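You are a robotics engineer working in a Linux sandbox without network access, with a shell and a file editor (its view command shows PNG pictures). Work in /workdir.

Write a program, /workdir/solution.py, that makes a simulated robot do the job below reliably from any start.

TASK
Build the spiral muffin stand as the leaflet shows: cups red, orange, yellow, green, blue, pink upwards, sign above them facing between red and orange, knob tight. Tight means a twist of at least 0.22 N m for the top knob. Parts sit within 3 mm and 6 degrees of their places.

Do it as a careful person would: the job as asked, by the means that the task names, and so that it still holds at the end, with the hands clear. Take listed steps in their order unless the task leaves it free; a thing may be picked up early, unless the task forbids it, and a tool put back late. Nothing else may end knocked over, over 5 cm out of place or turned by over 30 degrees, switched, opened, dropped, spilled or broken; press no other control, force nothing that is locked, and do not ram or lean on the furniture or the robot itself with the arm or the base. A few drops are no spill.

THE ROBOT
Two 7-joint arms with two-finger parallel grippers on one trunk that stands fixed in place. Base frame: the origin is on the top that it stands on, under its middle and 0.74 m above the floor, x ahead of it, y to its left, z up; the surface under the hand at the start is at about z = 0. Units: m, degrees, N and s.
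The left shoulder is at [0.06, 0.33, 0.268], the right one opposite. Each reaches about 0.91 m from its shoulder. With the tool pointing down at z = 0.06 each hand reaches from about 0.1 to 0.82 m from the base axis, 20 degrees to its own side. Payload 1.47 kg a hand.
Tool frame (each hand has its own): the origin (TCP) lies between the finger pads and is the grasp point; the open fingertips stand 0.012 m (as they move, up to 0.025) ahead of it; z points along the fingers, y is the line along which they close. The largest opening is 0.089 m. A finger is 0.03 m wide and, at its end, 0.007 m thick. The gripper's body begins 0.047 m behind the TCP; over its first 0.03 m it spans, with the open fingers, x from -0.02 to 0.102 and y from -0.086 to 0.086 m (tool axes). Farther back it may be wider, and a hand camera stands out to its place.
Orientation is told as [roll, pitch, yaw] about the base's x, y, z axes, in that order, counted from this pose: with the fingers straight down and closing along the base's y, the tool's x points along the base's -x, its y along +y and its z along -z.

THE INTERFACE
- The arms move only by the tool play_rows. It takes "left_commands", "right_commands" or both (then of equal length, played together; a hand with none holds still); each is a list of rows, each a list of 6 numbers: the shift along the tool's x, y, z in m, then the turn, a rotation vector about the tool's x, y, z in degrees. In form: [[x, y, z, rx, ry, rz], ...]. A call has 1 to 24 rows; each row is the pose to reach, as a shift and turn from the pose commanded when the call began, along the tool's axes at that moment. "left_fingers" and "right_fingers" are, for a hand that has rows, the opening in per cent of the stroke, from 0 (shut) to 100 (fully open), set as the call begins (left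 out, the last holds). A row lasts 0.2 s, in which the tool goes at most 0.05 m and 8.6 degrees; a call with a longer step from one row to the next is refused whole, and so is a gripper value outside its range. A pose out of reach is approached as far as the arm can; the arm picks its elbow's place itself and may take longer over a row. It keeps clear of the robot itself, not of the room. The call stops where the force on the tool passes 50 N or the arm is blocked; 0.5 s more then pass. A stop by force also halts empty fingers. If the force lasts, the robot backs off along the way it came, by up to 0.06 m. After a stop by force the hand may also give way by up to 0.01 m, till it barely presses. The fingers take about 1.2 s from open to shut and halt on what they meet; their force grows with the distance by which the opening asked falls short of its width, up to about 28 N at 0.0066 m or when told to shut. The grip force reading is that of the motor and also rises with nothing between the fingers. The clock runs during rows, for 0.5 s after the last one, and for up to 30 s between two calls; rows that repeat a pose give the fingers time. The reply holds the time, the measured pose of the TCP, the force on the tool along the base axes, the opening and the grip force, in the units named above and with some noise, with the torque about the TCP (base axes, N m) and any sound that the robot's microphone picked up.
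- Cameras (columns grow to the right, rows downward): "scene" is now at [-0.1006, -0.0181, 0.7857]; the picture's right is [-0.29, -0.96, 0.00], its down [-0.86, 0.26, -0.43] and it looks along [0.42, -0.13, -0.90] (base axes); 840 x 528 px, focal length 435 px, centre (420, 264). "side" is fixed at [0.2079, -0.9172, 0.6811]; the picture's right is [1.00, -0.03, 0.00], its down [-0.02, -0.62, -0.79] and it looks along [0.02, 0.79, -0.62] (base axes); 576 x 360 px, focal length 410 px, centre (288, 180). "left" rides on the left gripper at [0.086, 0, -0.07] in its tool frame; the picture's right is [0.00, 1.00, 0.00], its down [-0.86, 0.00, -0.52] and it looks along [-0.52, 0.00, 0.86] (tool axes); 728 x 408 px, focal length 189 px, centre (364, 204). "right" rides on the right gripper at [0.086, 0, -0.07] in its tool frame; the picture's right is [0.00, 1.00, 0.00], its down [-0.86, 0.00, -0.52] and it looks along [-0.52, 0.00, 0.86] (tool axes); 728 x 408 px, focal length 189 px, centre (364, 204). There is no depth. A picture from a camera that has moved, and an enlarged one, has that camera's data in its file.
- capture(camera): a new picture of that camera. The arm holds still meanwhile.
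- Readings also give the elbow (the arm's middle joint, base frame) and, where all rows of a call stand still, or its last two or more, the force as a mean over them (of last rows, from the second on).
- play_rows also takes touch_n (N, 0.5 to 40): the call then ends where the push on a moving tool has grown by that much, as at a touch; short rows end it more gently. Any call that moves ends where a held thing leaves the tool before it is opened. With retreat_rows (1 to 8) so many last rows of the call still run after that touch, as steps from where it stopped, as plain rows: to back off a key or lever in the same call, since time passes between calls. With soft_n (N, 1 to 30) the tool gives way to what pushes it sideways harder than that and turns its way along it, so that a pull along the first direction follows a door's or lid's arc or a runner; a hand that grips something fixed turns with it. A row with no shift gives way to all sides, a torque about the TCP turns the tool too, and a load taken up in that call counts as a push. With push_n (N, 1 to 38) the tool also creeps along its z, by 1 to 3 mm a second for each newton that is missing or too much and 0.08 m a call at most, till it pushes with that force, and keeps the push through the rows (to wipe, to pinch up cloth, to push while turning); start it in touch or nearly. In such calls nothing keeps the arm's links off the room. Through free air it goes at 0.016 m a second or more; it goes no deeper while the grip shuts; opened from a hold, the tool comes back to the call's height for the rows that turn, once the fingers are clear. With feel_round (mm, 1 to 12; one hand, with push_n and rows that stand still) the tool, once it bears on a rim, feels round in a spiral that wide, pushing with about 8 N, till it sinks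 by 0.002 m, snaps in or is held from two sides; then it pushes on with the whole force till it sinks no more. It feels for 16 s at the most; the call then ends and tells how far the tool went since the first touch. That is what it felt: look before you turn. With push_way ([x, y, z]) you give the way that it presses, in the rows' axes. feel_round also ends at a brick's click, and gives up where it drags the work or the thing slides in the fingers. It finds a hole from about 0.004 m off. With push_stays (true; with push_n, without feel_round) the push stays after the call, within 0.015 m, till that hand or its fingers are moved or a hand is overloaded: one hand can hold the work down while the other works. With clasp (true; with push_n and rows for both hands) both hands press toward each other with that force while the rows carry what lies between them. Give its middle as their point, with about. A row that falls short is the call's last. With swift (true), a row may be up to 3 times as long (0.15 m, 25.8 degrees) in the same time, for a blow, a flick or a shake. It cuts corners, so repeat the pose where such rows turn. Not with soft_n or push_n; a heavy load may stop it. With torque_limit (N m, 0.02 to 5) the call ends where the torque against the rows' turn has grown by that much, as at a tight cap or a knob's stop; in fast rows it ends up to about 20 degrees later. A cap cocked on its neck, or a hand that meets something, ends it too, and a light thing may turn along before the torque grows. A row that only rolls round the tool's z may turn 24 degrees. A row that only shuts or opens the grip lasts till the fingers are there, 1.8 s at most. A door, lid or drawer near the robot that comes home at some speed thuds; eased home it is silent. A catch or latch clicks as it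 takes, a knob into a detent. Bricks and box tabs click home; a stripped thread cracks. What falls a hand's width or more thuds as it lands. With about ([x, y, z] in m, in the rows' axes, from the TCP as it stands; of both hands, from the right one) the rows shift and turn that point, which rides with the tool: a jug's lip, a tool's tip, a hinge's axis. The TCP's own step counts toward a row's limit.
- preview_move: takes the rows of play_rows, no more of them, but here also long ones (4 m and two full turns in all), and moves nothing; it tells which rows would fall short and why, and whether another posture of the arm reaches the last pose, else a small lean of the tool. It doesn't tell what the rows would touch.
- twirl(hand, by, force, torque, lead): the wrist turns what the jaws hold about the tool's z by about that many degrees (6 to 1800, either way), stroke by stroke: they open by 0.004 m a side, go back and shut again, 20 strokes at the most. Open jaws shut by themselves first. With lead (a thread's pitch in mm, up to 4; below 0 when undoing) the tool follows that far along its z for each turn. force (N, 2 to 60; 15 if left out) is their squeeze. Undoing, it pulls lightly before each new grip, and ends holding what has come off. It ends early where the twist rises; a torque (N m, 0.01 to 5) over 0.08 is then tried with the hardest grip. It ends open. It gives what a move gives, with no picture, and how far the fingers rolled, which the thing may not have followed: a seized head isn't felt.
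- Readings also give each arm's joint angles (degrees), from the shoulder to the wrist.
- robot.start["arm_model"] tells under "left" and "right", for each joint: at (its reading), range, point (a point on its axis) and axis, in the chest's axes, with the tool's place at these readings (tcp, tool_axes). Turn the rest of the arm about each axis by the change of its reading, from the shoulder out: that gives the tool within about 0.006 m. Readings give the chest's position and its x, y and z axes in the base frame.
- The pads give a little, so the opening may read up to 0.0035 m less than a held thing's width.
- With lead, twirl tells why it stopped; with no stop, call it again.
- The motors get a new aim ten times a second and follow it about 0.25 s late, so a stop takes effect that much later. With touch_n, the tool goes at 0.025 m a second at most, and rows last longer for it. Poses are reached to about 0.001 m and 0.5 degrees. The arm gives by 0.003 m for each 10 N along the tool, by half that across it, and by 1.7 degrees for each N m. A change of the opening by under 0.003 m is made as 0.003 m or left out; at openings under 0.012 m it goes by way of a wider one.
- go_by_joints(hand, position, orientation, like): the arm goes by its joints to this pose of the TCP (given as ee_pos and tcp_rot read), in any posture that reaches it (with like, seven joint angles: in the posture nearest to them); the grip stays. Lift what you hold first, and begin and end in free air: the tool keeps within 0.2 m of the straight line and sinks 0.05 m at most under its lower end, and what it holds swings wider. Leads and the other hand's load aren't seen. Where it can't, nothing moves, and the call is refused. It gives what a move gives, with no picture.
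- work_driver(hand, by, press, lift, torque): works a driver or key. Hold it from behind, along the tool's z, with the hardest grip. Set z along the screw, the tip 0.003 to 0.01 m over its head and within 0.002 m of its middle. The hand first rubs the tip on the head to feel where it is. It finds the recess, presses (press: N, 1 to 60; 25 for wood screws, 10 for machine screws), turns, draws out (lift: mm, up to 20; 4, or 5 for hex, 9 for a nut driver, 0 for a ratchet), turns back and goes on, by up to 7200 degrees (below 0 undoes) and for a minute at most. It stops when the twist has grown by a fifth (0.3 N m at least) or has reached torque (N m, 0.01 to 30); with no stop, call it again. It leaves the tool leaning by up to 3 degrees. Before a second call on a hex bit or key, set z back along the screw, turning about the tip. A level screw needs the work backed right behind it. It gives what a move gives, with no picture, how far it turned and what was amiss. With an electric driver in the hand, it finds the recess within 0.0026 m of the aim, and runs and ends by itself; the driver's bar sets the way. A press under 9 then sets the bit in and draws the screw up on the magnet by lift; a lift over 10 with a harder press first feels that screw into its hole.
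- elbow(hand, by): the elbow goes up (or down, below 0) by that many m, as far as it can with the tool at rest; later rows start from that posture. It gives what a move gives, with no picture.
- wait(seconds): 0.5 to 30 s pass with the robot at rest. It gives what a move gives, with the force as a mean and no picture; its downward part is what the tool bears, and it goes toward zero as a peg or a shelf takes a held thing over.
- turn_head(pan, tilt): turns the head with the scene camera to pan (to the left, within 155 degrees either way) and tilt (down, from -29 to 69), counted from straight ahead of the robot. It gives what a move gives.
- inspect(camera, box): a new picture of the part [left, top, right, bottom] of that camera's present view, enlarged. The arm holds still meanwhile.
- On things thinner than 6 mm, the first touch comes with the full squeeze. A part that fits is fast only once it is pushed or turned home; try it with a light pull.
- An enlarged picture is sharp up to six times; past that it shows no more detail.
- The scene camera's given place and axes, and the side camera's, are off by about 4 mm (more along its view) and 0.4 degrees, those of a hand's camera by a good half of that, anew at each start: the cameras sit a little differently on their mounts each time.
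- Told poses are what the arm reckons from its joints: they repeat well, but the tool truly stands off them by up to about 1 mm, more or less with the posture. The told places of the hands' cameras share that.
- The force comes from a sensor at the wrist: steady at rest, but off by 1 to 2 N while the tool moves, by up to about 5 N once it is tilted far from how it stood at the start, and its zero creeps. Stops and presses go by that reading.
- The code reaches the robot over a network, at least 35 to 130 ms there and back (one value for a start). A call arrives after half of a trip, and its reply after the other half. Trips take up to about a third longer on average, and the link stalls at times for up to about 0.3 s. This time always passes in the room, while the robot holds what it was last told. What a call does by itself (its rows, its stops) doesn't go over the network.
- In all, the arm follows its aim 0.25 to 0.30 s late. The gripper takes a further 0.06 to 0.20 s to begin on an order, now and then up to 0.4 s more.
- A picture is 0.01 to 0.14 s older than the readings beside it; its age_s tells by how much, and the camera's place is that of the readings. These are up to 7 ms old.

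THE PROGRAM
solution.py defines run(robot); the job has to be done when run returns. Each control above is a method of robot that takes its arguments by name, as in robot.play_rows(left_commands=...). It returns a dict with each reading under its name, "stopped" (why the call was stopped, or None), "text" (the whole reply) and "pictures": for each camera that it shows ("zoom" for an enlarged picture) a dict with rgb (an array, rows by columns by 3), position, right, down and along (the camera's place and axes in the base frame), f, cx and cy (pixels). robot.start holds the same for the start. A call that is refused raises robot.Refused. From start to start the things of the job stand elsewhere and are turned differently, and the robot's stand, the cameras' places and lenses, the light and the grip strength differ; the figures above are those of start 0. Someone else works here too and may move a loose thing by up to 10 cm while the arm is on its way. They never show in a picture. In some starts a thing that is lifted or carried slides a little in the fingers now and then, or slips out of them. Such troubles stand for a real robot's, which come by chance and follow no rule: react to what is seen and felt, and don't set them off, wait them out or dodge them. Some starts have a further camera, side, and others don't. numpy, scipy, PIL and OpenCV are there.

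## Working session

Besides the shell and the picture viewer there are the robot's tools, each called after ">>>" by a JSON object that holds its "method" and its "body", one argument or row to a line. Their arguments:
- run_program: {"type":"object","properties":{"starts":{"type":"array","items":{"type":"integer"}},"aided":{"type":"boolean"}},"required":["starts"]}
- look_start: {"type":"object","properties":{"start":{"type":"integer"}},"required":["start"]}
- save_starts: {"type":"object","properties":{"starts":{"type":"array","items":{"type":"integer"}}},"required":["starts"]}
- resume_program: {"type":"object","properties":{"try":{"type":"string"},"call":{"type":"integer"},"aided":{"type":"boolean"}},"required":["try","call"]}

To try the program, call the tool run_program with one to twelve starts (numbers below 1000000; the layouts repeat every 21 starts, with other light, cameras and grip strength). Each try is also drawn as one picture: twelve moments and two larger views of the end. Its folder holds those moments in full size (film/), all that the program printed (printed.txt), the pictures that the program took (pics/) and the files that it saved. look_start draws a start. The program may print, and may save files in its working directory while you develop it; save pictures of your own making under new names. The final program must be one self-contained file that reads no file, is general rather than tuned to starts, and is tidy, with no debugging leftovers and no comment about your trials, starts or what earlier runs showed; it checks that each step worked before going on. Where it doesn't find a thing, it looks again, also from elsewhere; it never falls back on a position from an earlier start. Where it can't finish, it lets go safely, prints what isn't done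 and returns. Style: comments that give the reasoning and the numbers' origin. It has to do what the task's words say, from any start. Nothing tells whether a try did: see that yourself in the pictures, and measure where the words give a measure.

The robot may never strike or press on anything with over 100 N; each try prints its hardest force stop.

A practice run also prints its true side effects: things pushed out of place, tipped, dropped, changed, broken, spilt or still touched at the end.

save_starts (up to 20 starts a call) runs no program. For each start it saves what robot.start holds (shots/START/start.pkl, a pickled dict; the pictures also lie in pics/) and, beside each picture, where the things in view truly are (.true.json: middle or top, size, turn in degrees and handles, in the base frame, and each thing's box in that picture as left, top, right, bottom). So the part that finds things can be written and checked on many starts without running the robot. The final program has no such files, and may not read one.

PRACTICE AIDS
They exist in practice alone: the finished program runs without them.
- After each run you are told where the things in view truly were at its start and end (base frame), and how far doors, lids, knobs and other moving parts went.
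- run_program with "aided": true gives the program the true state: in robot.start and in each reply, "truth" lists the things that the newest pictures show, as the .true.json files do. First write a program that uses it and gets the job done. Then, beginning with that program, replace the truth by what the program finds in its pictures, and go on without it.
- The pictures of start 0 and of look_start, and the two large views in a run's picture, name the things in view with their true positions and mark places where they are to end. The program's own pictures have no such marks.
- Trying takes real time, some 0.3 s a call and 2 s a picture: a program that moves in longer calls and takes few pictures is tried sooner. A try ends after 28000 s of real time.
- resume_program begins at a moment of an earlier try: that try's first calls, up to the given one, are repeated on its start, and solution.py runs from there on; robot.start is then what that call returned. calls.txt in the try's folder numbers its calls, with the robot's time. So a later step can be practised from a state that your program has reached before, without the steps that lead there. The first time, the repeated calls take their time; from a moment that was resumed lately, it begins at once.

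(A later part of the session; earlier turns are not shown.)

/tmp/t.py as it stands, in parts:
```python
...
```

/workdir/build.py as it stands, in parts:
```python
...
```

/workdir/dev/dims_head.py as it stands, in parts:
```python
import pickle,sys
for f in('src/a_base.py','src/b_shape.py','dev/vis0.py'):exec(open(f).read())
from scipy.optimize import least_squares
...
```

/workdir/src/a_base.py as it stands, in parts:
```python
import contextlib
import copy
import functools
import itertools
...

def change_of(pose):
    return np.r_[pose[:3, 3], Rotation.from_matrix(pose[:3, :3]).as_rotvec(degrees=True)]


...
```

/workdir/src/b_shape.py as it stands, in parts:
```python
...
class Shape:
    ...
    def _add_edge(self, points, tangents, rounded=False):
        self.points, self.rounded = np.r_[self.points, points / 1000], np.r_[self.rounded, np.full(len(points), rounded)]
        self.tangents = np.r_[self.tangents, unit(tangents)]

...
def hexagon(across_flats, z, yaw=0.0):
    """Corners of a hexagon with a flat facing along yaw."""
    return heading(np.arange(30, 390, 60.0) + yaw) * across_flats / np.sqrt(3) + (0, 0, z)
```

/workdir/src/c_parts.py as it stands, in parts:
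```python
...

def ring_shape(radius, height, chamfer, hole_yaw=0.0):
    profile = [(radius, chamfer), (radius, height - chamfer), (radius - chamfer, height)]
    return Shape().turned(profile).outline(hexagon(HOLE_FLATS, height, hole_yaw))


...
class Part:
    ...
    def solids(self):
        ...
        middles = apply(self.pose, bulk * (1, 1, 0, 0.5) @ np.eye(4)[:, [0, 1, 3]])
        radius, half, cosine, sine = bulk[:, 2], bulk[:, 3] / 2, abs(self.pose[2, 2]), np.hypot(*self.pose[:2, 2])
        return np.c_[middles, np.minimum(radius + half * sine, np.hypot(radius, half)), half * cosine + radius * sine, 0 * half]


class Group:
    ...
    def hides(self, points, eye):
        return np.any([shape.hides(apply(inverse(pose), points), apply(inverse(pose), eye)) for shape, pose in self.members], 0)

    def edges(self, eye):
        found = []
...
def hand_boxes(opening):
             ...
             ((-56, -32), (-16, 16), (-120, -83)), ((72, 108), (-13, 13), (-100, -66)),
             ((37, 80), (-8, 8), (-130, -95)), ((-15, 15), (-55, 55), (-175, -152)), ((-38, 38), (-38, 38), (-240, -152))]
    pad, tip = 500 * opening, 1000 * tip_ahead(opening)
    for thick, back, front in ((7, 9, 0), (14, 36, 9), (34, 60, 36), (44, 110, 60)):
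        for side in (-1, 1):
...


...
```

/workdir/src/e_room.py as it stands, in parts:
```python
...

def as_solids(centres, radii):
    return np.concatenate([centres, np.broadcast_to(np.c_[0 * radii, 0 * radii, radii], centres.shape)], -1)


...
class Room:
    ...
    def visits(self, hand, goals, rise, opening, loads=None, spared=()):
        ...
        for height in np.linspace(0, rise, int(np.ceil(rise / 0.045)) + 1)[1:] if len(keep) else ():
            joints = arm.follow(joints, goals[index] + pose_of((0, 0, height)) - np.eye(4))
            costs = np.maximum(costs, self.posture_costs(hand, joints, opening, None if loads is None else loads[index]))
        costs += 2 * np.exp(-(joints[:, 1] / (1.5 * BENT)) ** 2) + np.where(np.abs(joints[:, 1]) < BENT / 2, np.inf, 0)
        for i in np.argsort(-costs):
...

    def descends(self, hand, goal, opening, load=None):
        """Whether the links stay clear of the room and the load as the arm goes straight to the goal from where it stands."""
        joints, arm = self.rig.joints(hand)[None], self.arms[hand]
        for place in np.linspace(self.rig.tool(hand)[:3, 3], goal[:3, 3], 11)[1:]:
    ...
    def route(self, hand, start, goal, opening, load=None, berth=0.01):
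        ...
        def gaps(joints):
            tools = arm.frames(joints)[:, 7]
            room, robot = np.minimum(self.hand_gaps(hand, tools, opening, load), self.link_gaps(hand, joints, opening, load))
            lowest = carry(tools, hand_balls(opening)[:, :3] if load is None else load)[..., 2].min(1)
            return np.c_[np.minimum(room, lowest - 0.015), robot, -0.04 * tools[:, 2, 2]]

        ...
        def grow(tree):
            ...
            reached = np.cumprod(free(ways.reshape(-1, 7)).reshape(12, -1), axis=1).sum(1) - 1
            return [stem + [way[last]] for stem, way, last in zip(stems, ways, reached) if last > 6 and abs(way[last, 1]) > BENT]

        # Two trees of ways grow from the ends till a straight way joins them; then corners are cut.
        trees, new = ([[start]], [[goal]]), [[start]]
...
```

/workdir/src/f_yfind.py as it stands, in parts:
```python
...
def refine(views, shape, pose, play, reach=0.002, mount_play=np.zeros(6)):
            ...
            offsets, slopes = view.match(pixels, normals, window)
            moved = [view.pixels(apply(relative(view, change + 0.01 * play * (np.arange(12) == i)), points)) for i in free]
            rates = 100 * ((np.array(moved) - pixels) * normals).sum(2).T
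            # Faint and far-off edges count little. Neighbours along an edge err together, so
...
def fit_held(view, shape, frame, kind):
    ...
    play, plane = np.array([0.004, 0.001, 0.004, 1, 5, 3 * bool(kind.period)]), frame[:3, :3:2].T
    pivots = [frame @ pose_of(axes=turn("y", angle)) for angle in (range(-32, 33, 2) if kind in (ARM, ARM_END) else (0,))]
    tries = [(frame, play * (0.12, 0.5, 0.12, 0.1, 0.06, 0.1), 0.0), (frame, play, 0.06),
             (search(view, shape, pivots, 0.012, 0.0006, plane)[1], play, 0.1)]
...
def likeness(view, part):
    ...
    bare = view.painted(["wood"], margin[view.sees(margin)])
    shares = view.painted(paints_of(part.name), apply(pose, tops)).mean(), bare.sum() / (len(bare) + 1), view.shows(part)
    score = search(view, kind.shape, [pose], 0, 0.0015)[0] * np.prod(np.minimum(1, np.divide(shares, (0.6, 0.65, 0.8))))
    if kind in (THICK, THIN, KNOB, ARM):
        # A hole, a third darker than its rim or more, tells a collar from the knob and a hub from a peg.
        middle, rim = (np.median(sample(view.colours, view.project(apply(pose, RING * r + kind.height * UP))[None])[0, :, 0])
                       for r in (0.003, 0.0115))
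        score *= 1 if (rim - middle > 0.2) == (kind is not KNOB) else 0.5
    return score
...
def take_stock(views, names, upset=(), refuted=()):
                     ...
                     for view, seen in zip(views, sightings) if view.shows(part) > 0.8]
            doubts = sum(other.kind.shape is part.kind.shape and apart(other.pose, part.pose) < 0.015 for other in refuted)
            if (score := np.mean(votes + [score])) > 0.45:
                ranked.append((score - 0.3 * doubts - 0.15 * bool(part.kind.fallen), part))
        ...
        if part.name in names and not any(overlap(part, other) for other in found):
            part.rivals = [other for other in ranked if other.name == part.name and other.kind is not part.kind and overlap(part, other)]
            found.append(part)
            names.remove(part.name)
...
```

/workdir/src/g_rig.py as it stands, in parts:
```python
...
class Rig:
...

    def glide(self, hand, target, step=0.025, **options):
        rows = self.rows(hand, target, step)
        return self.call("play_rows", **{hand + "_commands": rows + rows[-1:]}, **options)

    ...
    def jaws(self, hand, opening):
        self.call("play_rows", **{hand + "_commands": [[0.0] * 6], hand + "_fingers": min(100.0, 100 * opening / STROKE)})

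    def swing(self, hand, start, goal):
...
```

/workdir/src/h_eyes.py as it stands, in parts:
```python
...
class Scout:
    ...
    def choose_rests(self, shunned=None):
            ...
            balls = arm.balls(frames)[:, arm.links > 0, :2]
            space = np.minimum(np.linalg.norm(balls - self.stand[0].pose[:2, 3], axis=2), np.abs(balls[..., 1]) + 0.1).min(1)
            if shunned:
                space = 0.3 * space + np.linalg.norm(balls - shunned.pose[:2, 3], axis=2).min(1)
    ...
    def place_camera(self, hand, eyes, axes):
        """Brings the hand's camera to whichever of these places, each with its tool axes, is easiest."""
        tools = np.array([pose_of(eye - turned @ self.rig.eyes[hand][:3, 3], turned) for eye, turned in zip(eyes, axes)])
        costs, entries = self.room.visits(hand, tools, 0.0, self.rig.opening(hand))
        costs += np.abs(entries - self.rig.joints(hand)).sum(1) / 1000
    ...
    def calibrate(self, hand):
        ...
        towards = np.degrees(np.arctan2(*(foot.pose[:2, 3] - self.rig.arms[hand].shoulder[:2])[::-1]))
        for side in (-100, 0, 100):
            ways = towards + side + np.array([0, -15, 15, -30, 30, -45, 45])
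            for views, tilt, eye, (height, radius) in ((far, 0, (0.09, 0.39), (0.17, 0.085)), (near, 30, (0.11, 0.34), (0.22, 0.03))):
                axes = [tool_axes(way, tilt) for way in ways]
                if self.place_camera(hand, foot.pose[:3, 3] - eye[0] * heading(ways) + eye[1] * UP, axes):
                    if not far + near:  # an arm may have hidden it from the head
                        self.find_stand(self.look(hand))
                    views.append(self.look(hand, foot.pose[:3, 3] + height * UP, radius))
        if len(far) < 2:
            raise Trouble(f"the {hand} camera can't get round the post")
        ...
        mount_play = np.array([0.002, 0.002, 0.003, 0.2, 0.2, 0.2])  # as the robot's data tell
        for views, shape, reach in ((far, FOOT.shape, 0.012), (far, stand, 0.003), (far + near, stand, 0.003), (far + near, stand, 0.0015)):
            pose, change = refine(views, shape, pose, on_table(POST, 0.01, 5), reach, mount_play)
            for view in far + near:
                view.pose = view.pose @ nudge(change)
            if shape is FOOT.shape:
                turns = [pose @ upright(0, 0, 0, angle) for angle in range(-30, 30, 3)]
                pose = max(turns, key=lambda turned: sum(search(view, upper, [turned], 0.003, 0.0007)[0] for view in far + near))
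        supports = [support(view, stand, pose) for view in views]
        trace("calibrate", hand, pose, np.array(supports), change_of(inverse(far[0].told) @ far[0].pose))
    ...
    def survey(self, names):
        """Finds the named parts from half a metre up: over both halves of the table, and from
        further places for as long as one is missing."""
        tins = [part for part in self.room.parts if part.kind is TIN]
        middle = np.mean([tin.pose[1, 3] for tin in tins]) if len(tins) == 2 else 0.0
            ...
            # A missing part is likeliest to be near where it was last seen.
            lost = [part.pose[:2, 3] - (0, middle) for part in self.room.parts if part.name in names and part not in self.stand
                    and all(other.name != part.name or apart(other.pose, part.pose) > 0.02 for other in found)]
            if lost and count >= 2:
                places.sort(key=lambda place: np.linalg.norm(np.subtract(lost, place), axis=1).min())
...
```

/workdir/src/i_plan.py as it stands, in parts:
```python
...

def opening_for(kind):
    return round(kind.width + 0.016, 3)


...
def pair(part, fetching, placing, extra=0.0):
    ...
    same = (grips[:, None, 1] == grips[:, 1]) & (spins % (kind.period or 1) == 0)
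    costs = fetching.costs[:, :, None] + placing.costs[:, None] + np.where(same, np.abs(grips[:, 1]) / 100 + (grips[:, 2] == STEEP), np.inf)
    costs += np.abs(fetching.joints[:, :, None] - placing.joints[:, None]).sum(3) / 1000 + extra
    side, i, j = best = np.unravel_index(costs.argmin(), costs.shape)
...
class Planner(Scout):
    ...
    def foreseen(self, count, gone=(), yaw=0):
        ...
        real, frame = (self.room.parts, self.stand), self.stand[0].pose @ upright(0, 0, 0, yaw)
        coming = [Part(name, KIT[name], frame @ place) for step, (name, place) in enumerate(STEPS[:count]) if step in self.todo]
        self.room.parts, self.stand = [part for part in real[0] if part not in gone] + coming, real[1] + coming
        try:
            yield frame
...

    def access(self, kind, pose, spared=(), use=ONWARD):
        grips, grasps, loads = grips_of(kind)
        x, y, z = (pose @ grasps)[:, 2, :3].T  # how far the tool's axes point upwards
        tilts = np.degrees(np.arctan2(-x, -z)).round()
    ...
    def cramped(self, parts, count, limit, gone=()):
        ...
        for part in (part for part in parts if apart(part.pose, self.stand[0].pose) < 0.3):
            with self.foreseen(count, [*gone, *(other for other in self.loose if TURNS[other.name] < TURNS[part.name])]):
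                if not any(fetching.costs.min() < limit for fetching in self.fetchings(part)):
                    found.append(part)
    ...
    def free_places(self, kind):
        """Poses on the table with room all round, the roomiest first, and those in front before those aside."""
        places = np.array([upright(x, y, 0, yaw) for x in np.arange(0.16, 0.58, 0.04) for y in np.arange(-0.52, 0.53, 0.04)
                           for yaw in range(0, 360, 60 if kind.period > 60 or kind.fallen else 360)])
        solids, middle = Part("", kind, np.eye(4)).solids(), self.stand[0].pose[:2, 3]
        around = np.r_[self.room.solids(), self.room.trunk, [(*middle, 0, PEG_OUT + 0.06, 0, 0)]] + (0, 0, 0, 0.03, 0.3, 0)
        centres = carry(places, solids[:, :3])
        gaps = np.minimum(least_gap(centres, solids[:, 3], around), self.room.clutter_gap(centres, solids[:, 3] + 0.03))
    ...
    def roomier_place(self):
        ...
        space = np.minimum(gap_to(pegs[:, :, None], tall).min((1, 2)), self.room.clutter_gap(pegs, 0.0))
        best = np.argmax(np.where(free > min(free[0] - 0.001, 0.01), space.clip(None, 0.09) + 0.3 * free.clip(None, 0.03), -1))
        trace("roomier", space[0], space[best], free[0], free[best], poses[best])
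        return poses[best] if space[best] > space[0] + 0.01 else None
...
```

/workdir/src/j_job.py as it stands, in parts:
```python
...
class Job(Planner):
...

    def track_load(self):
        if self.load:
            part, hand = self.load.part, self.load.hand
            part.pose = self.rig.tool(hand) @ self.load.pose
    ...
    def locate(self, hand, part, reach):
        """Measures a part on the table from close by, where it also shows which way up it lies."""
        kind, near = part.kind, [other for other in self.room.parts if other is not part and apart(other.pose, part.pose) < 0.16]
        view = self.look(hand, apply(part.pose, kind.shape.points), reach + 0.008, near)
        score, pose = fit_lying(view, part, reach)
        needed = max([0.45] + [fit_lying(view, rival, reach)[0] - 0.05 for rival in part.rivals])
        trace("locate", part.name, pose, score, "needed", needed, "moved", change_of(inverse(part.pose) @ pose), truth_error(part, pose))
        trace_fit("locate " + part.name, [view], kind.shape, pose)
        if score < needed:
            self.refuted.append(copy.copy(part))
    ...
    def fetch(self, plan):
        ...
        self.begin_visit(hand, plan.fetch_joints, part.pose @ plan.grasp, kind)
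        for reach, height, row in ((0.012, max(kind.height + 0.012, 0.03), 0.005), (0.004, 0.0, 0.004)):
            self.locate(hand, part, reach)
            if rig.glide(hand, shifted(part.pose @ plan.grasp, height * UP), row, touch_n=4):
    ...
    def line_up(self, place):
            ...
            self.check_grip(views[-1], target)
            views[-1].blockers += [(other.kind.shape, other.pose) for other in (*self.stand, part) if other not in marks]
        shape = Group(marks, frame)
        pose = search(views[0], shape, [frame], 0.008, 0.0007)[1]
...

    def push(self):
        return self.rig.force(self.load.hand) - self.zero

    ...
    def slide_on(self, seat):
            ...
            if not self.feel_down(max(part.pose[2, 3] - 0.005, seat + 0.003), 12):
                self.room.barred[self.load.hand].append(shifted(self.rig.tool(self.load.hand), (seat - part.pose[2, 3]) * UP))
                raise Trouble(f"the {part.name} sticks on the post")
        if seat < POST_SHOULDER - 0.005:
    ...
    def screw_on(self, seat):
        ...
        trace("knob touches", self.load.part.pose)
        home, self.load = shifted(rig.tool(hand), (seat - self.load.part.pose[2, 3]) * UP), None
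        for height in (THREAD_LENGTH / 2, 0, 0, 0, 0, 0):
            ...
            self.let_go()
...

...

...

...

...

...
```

```bash
cd /workdir; cp -r src src_before_tidy; python - <<'E'
exec(open('/workdir/dev/ed.py').read())
sub('a_base.py','''import contextlib
import copy
''','''"""Builds the spiral muffin stand of the leaflet.

Each part has an edge model, which is fitted to the hand cameras' pictures: from above to find it,
from close by to grip it, and in one picture with the post or peg to line it up. A planner picks the
hand, the grip and the arm's way, since the robot keeps clear of itself but not of the room. One
hand works at a time and feels each part down to its seat, which is then checked by sight. After any
trouble the hands are freed, the table is surveyed anew and the step is tried again.
"""
import contextlib
import copy
''')
sub('a_base.py','''def change_of(pose):
''','''def change_of(pose):
    """The reverse of nudge."""
''')
sub('b_shape.py','''        self.points, self.rounded = np.r_[self.points, points / 1000], np.r_[self.rounded, np.full(len(points), rounded)]
''','''        self.points = np.r_[self.points, points / 1000]
        self.rounded = np.r_[self.rounded, np.full(len(points), rounded)]
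''')
sub('b_shape.py','''+ (0, 0, z)

''','''+ (0, 0, z)
''')
sub('c_parts.py','''        radius, half, cosine, sine = bulk[:, 2], bulk[:, 3] / 2, abs(self.pose[2, 2]), np.hypot(*self.pose[:2, 2])
        return np.c_[middles, np.minimum(radius + half * sine, np.hypot(radius, half)), half * cosine + radius * sine, 0 * half]
''','''        radius, half, cosine, sine = bulk[:, 2], bulk[:, 3] / 2, abs(self.pose[2, 2]), np.hypot(*self.pose[:2, 2])
        spread = np.minimum(radius + half * sine, np.hypot(radius, half))
        return np.c_[middles, spread, half * cosine + radius * sine, 0 * half]
''')
sub('c_parts.py','''        return np.any([shape.hides(apply(inverse(pose), points), apply(inverse(pose), eye)) for shape, pose in self.members], 0)
''','''        return np.any([shape.hides(apply(inverse(pose), points), apply(inverse(pose), eye))
                       for shape, pose in self.members], 0)
''')
sub('c_parts.py','''             ((37, 80), (-8, 8), (-130, -95)), ((-15, 15), (-55, 55), (-175, -152)), ((-38, 38), (-38, 38), (-240, -152))]
''','''             ((37, 80), (-8, 8), (-130, -95)), ((-15, 15), (-55, 55), (-175, -152)),
             ((-38, 38), (-38, 38), (-240, -152))]
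''')
sub('c_parts.py','''def ring_shape(radius, height, chamfer, hole_yaw=0.0):
''','''def ring_shape(radius, height, chamfer, hole_yaw=0.0):
    """A collar or hub. Its lower chamfer lies in its own shadow, and is left out."""
''')
sub('e_room.py','''            joints = arm.follow(joints, goals[index] + pose_of((0, 0, height)) - np.eye(4))
            costs = np.maximum(costs, self.posture_costs(hand, joints, opening, None if loads is None else loads[index]))
''','''            joints = arm.follow(joints, pose_of((0, 0, height)) @ goals[index])
            held = None if loads is None else loads[index]
            costs = np.maximum(costs, self.posture_costs(hand, joints, opening, held))
''')
sub('e_room.py','''        """Whether the links stay clear of the room and the load as the arm goes straight to the goal from where it stands."""
''','''        """Whether the links stay clear of the room and the load as the arm goes straight to the goal."""
''')
sub('e_room.py','''            room, robot = np.minimum(self.hand_gaps(hand, tools, opening, load), self.link_gaps(hand, joints, opening, load))
''','''            room, robot = np.minimum(self.hand_gaps(hand, tools, opening, load),
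                                     self.link_gaps(hand, joints, opening, load))
''')
sub('e_room.py','''            return [stem + [way[last]] for stem, way, last in zip(stems, ways, reached) if last > 6 and abs(way[last, 1]) > BENT]
''','''            return [stem + [way[last]] for stem, way, last in zip(stems, ways, reached)
                    if last > 6 and abs(way[last, 1]) > BENT]
''')
sub('e_room.py','''def as_solids(centres, radii):
''','''def as_solids(centres, radii):
    """Balls as solids: points that are padded by their radius."""
''')
sub('f_yfind.py','''            moved = [view.pixels(apply(relative(view, change + 0.01 * play * (np.arange(12) == i)), points)) for i in free]
''','''            moved = [view.pixels(apply(relative(view, change + 0.01 * step), points)) for step in np.diag(play)[free]]
''')
sub('f_yfind.py','''    pivots = [frame @ pose_of(axes=turn("y", angle)) for angle in (range(-32, 33, 2) if kind in (ARM, ARM_END) else (0,))]
''','''    swings = range(-32, 33, 2) if kind in (ARM, ARM_END) else (0,)
    pivots = [frame @ pose_of(axes=turn("y", angle)) for angle in swings]
''')
sub('f_yfind.py','''    shares = view.painted(paints_of(part.name), apply(pose, tops)).mean(), bare.sum() / (len(bare) + 1), view.shows(part)
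''','''    coloured = view.painted(paints_of(part.name), apply(pose, tops))
    shares = coloured.mean(), bare.sum() / (len(bare) + 1), view.shows(part)
''')
sub('f_yfind.py','''        middle, rim = (np.median(sample(view.colours, view.project(apply(pose, RING * r + kind.height * UP))[None])[0, :, 0])
                       for r in (0.003, 0.0115))
''','''        rings = view.project(apply(pose, np.multiply.outer((0.003, 0.0115), RING) + kind.height * UP))
        middle, rim = np.median(sample(view.colours, rings)[..., 0], 1)
''')
sub('f_yfind.py','''            doubts = sum(other.kind.shape is part.kind.shape and apart(other.pose, part.pose) < 0.015 for other in refuted)
''','''            doubts = sum(apart(old.pose, part.pose) < 0.015 for old in refuted if old.kind.shape is part.kind.shape)
''')
sub('f_yfind.py','''            part.rivals = [other for other in ranked if other.name == part.name and other.kind is not part.kind and overlap(part, other)]
''','''            part.rivals = tuple(other for other in ranked
                                if other.name == part.name and other.kind is not part.kind and overlap(part, other))
''')
sub('g_rig.py','''        self.call("play_rows", **{hand + "_commands": [[0.0] * 6], hand + "_fingers": min(100.0, 100 * opening / STROKE)})
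''','''        share = min(100.0, 100 * opening / STROKE)
        self.call("play_rows", **{hand + "_commands": [[0.0] * 6], hand + "_fingers": share})
''')
sub('g_rig.py','''    def glide(self, hand, target, step=0.025, **options):
''','''    def glide(self, hand, target, step=0.025, **options):
        """A straight move. The arm follows 0.3 s late, so the last row is given twice."""
''')
sub('h_eyes.py','''            space = np.minimum(np.linalg.norm(balls - self.stand[0].pose[:2, 3], axis=2), np.abs(balls[..., 1]) + 0.1).min(1)
''','''            off_stand = np.linalg.norm(balls - self.stand[0].pose[:2, 3], axis=2)
            space = np.minimum(off_stand, np.abs(balls[..., 1]) + 0.1).min(1)
''')
sub('h_eyes.py','''        tools = np.array([pose_of(eye - turned @ self.rig.eyes[hand][:3, 3], turned) for eye, turned in zip(eyes, axes)])
''','''        tools = np.array([pose_of(eye - turned @ EYE, turned) for eye, turned in zip(eyes, axes)])
''')
sub('h_eyes.py','''        for side in (-100, 0, 100):
            ways = towards + side + np.array([0, -15, 15, -30, 30, -45, 45])
            for views, tilt, eye, (height, radius) in ((far, 0, (0.09, 0.39), (0.17, 0.085)), (near, 30, (0.11, 0.34), (0.22, 0.03))):
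                axes = [tool_axes(way, tilt) for way in ways]
                if self.place_camera(hand, foot.pose[:3, 3] - eye[0] * heading(ways) + eye[1] * UP, axes):
                    if not far + near:  # an arm may have hidden it from the head
                        self.find_stand(self.look(hand))
                    views.append(self.look(hand, foot.pose[:3, 3] + height * UP, radius))
''','''        # The hand's tilt, the camera's distance and height, and the height and radius of what it shows.
        shots = (far, 0, 0.09, 0.39, 0.17, 0.085), (near, 30, 0.11, 0.34, 0.22, 0.03)
        for side in (-100, 0, 100):
            ways = towards + side + np.array([0, -15, 15, -30, 30, -45, 45])
            for views, tilt, back, up, height, radius in shots:
                axes = [tool_axes(way, tilt) for way in ways]
                if self.place_camera(hand, foot.pose[:3, 3] - back * heading(ways) + up * UP, axes):
                    if not far + near:  # an arm may have hidden it from the head
                        self.find_stand(self.look(hand))
                    views.append(self.look(hand, foot.pose[:3, 3] + height * UP, radius))
''')
sub('h_eyes.py','''        for views, shape, reach in ((far, FOOT.shape, 0.012), (far, stand, 0.003), (far + near, stand, 0.003), (far + near, stand, 0.0015)):
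''','''        for views, shape, reach in ((far, FOOT.shape, 0.012), (far, stand, 0.003),
                                    (far + near, stand, 0.003), (far + near, stand, 0.0015)):
''')
sub('h_eyes.py','''            if shape is FOOT.shape:
                turns = [pose @ upright(0, 0, 0, angle) for angle in range(-30, 30, 3)]
                pose = max(turns, key=lambda turned: sum(search(view, upper, [turned], 0.003, 0.0007)[0] for view in far + near))
''','''            if shape is FOOT.shape:  # the round foot does not tell how the post's flats stand
                pose = max((pose @ upright(0, 0, 0, angle) for angle in range(-30, 30, 3)),
                           key=lambda trial: sum(search(view, upper, [trial], 0.003, 0.0007)[0] for view in far + near))
''')
sub('h_eyes.py','''            lost = [part.pose[:2, 3] - (0, middle) for part in self.room.parts if part.name in names and part not in self.stand
                    and all(''','''            lost = [part.pose[:2, 3] - (0, middle) for part in self.room.parts
                    if part.name in names and part not in self.stand
                    and all(''')
sub('h_eyes.py','''        """Finds the named parts from half a metre up: over both halves of the table, and from
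        further places for as long as one is missing."""
''','''        """Finds the named parts from half a metre up: over both halves of the table, which lie between
        the tins, and from further places for as long as one is missing. It may then have fallen over."""
''')
sub('i_plan.py','''    costs = fetching.costs[:, :, None] + placing.costs[:, None] + np.where(same, np.abs(grips[:, 1]) / 100 + (grips[:, 2] == STEEP), np.inf)
''','''    awkward = np.where(same, np.abs(grips[:, 1]) / 100 + (grips[:, 2] == STEEP), np.inf)
    costs = fetching.costs[:, :, None] + placing.costs[:, None] + awkward
''')
sub('i_plan.py','''        coming = [Part(name, KIT[name], frame @ place) for step, (name, place) in enumerate(STEPS[:count]) if step in self.todo]
''','''        coming = [Part(name, KIT[name], frame @ place)
                  for step, (name, place) in enumerate(STEPS[:count]) if step in self.todo]
''')
sub('i_plan.py','''            with self.foreseen(count, [*gone, *(other for other in self.loose if TURNS[other.name] < TURNS[part.name])]):
''','''            earlier = [other for other in self.loose if TURNS[other.name] < TURNS[part.name]]
            with self.foreseen(count, [*gone, *earlier]):
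''')
sub('i_plan.py','''        places = np.array([upright(x, y, 0, yaw) for x in np.arange(0.16, 0.58, 0.04) for y in np.arange(-0.52, 0.53, 0.04)
                           for yaw in range(0, 360, 60 if kind.period > 60 or kind.fallen else 360)])
        solids, middle = Part("", kind, np.eye(4)).solids(), self.stand[0].pose[:2, 3]
        around = np.r_[self.room.solids(), self.room.trunk, [(*middle, 0, PEG_OUT + 0.06, 0, 0)]] + (0, 0, 0, 0.03, 0.3, 0)
''','''        yaws = range(0, 360, 60 if kind.period > 60 or kind.fallen else 360)
        places = np.array([upright(x, y, 0, yaw) for x in np.arange(0.16, 0.58, 0.04)
                           for y in np.arange(-0.52, 0.53, 0.04) for yaw in yaws])
        solids, spiral = Part("", kind, np.eye(4)).solids(), (*self.stand[0].pose[:2, 3], 0, PEG_OUT + 0.06, 0, 0)
        around = np.r_[self.room.solids(), self.room.trunk, [spiral]] + (0, 0, 0, 0.03, 0.3, 0)  # 30 mm for a finger
''')
sub('i_plan.py','''        best = np.argmax(np.where(free > min(free[0] - 0.001, 0.01), space.clip(None, 0.09) + 0.3 * free.clip(None, 0.03), -1))
''','''        worth = space.clip(None, 0.09) + 0.3 * free.clip(None, 0.03)
        best = np.where(free > min(free[0] - 0.001, 0.01), worth, -1).argmax()
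''')
sub('i_plan.py','''def opening_for(kind):
''','''def opening_for(kind):
    """8 mm to spare on either side: more than a part's place is off, and little enough for a crowded table."""
''')
sub('i_plan.py','''    def access(self, kind, pose, spared=(), use=ONWARD):
''','''    def access(self, kind, pose, spared=(), use=ONWARD):
        """Tries all grips, up to that use, in which the fingers close level and the hand's tilt is allowed."""
''')
sub('j_job.py','''        kind, near = part.kind, [other for other in self.room.parts if other is not part and apart(other.pose, part.pose) < 0.16]
        view = self.look(hand, apply(part.pose, kind.shape.points), reach + 0.008, near)
''','''        near = [other for other in self.room.parts if other is not part and apart(other.pose, part.pose) < 0.16]
        view = self.look(hand, apply(part.pose, part.kind.shape.points), reach + 0.008, near)
''')
sub('j_job.py','''[view], kind.shape, pose)
        if score < needed''','''[view], part.kind.shape, pose)
        if score < needed''')
sub('j_job.py','''            views[-1].blockers += [(other.kind.shape, other.pose) for other in (*self.stand, part) if other not in marks]
''','''            views[-1].blockers += [(each.kind.shape, each.pose) for each in (*self.stand, part) if each not in marks]
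''')
sub('j_job.py','''                self.room.barred[self.load.hand].append(shifted(self.rig.tool(self.load.hand), (seat - part.pose[2, 3]) * UP))
''','''                self.room.barred[self.load.hand].append(self.tool_at(seat))
''')
sub('j_job.py','''    def push(self):
''','''    def tool_at(self, height):
        """The tool's pose with its load let down to that height."""
        return shifted(self.rig.tool(self.load.hand), (height - self.load.part.pose[2, 3]) * UP)

    def push(self):
''')
sub('j_job.py','''        home, self.load = shifted(rig.tool(hand), (seat - self.load.part.pose[2, 3]) * UP), None
''','''        home, self.load = self.tool_at(seat), None
''')
sub('j_job.py','''            rig.glide(hand, upright(*home[:3, 3] + height * UP, yaw_of(rig.tool(hand) @ inverse(home))) @ pose_of(axes=home[:3, :3]))
''','''            rolled = turn("z", yaw_of(rig.tool(hand) @ inverse(home)))
            rig.glide(hand, pose_of(home[:3, 3] + height * UP, rolled @ home[:3, :3]))
''')
sub('j_job.py','''        play = (0.001, 0.001, 0.002, 2, 2, 0) if part.kind is CUP else (0.0003, 0.0003, 0.002, 0, 0.5, 2 * bool(part.kind.period))
        pose = refine([view], shape, target, np.array(play), 0.003)[0]
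''','''        on_peg, on_post = (0.001, 0.001, 0.002, 2, 2, 0), (0.0003, 0.0003, 0.002, 0, 0.5, 2 * bool(part.kind.period))
        pose = refine([view], shape, target, np.array(on_peg if part.kind is CUP else on_post), 0.003)[0]
''')
sub('j_job.py','''        hand = next((hand for hand in sorted(self.calibrated) if cups and self.place_camera(hand, [eye] * len(axes), axes)), None)
        for cup in cups if hand else ():
            view = self.look(hand, apply(cup.pose, CUP.shape.points), 0.01, [part for part in self.stand if part is not cup])
            pose = refine([view], CUP.shape, search(view, CUP.shape, [cup.pose], 0.004, 0.001)[1], np.array([0.001, 0.001, 0.002, 0, 0, 0]))[0]
''','''        hands = (hand for hand in sorted(self.calibrated) if self.place_camera(hand, [eye] * len(axes), axes))
        for hand, cup in itertools.product(itertools.islice(hands, 1), cups) if cups else ():
            others = [part for part in self.stand if part is not cup]
            view = self.look(hand, apply(cup.pose, CUP.shape.points), 0.01, others)
            pose = search(view, CUP.shape, [cup.pose], 0.004, 0.001)[1]
            pose = refine([view], CUP.shape, pose, np.array([0.001, 0.001, 0.002, 0, 0, 0]))[0]
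''')
sub('j_job.py','''            (costs, entries), (onward, _) = (self.room.visits(hand, place @ grasps, 0.08, opening_for(POST), spared=self.stand)
                                             for place in (foot.pose, pose))
''','''            costs, entries = self.room.visits(hand, foot.pose @ grasps, 0.08, opening_for(POST), spared=self.stand)
            onward, _ = self.room.visits(hand, pose @ grasps, 0.08, opening_for(POST), spared=self.stand)
''')
sub('j_job.py','''        for place, lift, options in ((foot.pose, 0.004, {}), (pose, 0.004, {}), (pose, -0.008, {"touch_n": 8})):
            stop = rig.glide(hand, shifted(place @ grasp, lift * UP), 0.002, **options)
''','''        for place, lift, feel in ((foot.pose, 0.004, {}), (pose, 0.004, {}), (pose, -0.008, {"touch_n": 8})):
            stop = rig.glide(hand, shifted(place @ grasp, lift * UP), 0.002, **feel)
''')
sub('j_job.py','''            if stop and not options:''','''            if stop and not feel:''')
sub('j_job.py','''        """Carries the stand by two flats at the top of its post, 4 mm over the table."""
''','''        """Carries the stand by two flats at the top of its post, 4 mm over the table. Tells whether a hand could."""
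''')
sub('j_job.py','''    def track_load(self):
''','''    def track_load(self):
        """Keeps the load's pose up to date. The opening may read 3.5 mm short; at 6 mm the load is gone."""
''')
sub('j_job.py','''        for reach, height, row in ((0.012, max(kind.height + 0.012, 0.03), 0.005), (0.004, 0.0, 0.004)):
''','''        # It is looked at again just before the fingers go round it, as someone may have moved it meanwhile.
        for reach, height, row in ((0.012, max(kind.height + 0.012, 0.03), 0.005), (0.004, 0.0, 0.004)):
''')
sub('j_job.py','''    def set_down(self, place):
''','''    def set_down(self, place):
        """Lowers the load till it touches the table, and leaves it there."""
''')
sub('j_job.py','''    def put_on(self):
''','''    def put_on(self):
        """Does the next step with the load."""
''')
sub('j_job.py','''    except Trouble as trouble:
        print(f"Gave up: {trouble}. Not done: {', '.join(STEPS[step][0] for step in sorted(job.todo))}.")
    for tidy in (job.free_hands, *(functools.partial(job.rest, hand) for hand in HANDS)):
        with contextlib.suppress(Trouble):
            tidy()
''','''    except Exception as error:  # whatever went wrong, the hands still have to let go safely
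        trace(traceback.format_exc())
        print(f"Gave up: {error}. Not done: {', '.join(STEPS[step][0] for step in sorted(job.todo))}.")
    for clear in (job.free_hands, *(functools.partial(job.rest, hand) for hand in HANDS)):
        try:
            clear()
        except Trouble as trouble:
            print(f"While the hands were cleared away: {trouble}.")
''')
E
for f in src/*.py; do awk -v f=$(basename $f) 'length>120 && !/^ *trace/ {print f":"NR":"$0}' $f; done; python build.py final; sed -n 90,100p src/b_shape.py; sed -n 1,6p src/c_parts.py
```

```text
2099 lines


def hexagon(across_flats, z, yaw=0.0):
    """Corners of a hexagon with a flat facing along yaw."""
    return heading(np.arange(30, 390, 60.0) + yaw) * across_flats / np.sqrt(3) + (0, 0, z)


# ---------------------------------------------------------------------------------------------
# The kit. Sizes were measured in enlarged pictures of the parts and between the fingers. A
# part's frame lies in the middle of its underside, with x along an arm or out of the sign's face.
# ---------------------------------------------------------------------------------------------
```

```bash
cd /workdir; python - <<'E'
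import re
t=open('/workdir/src/j_job.py').read()
a=t.index('    def check_cups(self):');b=t.index('    def put_on(self):')
t=t[:a]+'''    def is_gone(self, hand, cup):
        """Whether the hand's camera has the cup's place in view, but no cup there."""
        others = [part for part in self.stand if part is not cup]
        view = self.look(hand, apply(cup.pose, CUP.shape.points), 0.01, others)
        pose = search(view, CUP.shape, [cup.pose], 0.004, 0.001)[1]
        pose = refine([view], CUP.shape, pose, np.array([0.001, 0.001, 0.002, 0, 0, 0]))[0]
        trace("cup", cup.name, change_of(inverse(cup.pose) @ pose), view.shows(cup), support(view, CUP.shape, pose))
        trace_fit("cup", [view], CUP.shape, pose)
        return view.shows(cup) > 0.5 and support(view, CUP.shape, pose) < 0.35

    def check_cups(self):
        """Only its weight holds a cup, so all are looked over from above before the sign, at the end
        and after any trouble. Gives those that are gone from their pegs; they are to do again."""
        eye, axes = self.stand[0].pose[:3, 3] + 0.46 * UP, [tool_axes(way, -15) for way in range(0, 360, 30)]
        cups, gone = [part for part in self.stand if part.kind is CUP], []
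        for hand in sorted(self.calibrated):
            if cups and self.place_camera(hand, [eye] * len(axes), axes):
                gone = [cup for cup in cups if self.is_gone(hand, cup)]
                break
        for cup in gone:
            self.stand.remove(cup)
            self.todo.append(TURNS[cup.name])
            self.upset.add(cup.name)
        return gone

'''+t[b:]
t=t.replace('''raise Trouble(f"the {gone[0]} is no longer on its peg")''','''raise Trouble(f"the {gone[0].name} is no longer on its peg")''')
open('/workdir/src/j_job.py','w').write(t)
E
python build.py dev; python - <<'E'
# undefined-name check without pyflakes
import ast,builtins,symtable
src=open('/workdir/solution.py').read()
top=symtable.symtable(src,'s','exec');names={s.get_name() for s in top.get_symbols() if s.is_assigned() or s.is_imported() or s.is_namespace()}|set(dir(builtins))
def walk(t):
    for s in t.get_symbols():
        if s.is_global() and s.is_referenced() and s.get_name() not in names: print('undefined',t.get_name(),s.get_name())
    for c in t.get_children(): walk(c)
walk(top)
E
python /tmp/t.py; df -h /workdir | tail -1; du -sh runs
```

```text
2221 lines
231 arm right cost 1.9 part (458 2 y-104) -> (290 -99 92 y90 l0) tool z [ 0.31  0.53 -0.79] 2.4800987243652344
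328 arm right cost 3.7 part (276 -237 y-73) -> (290 -100 144 y-150 l0) tool z [-0.4  -0.47 -0.79] 1.6005504131317139
/dev/vda        252G  8.9G   73G  11% /
7.3G	runs
```

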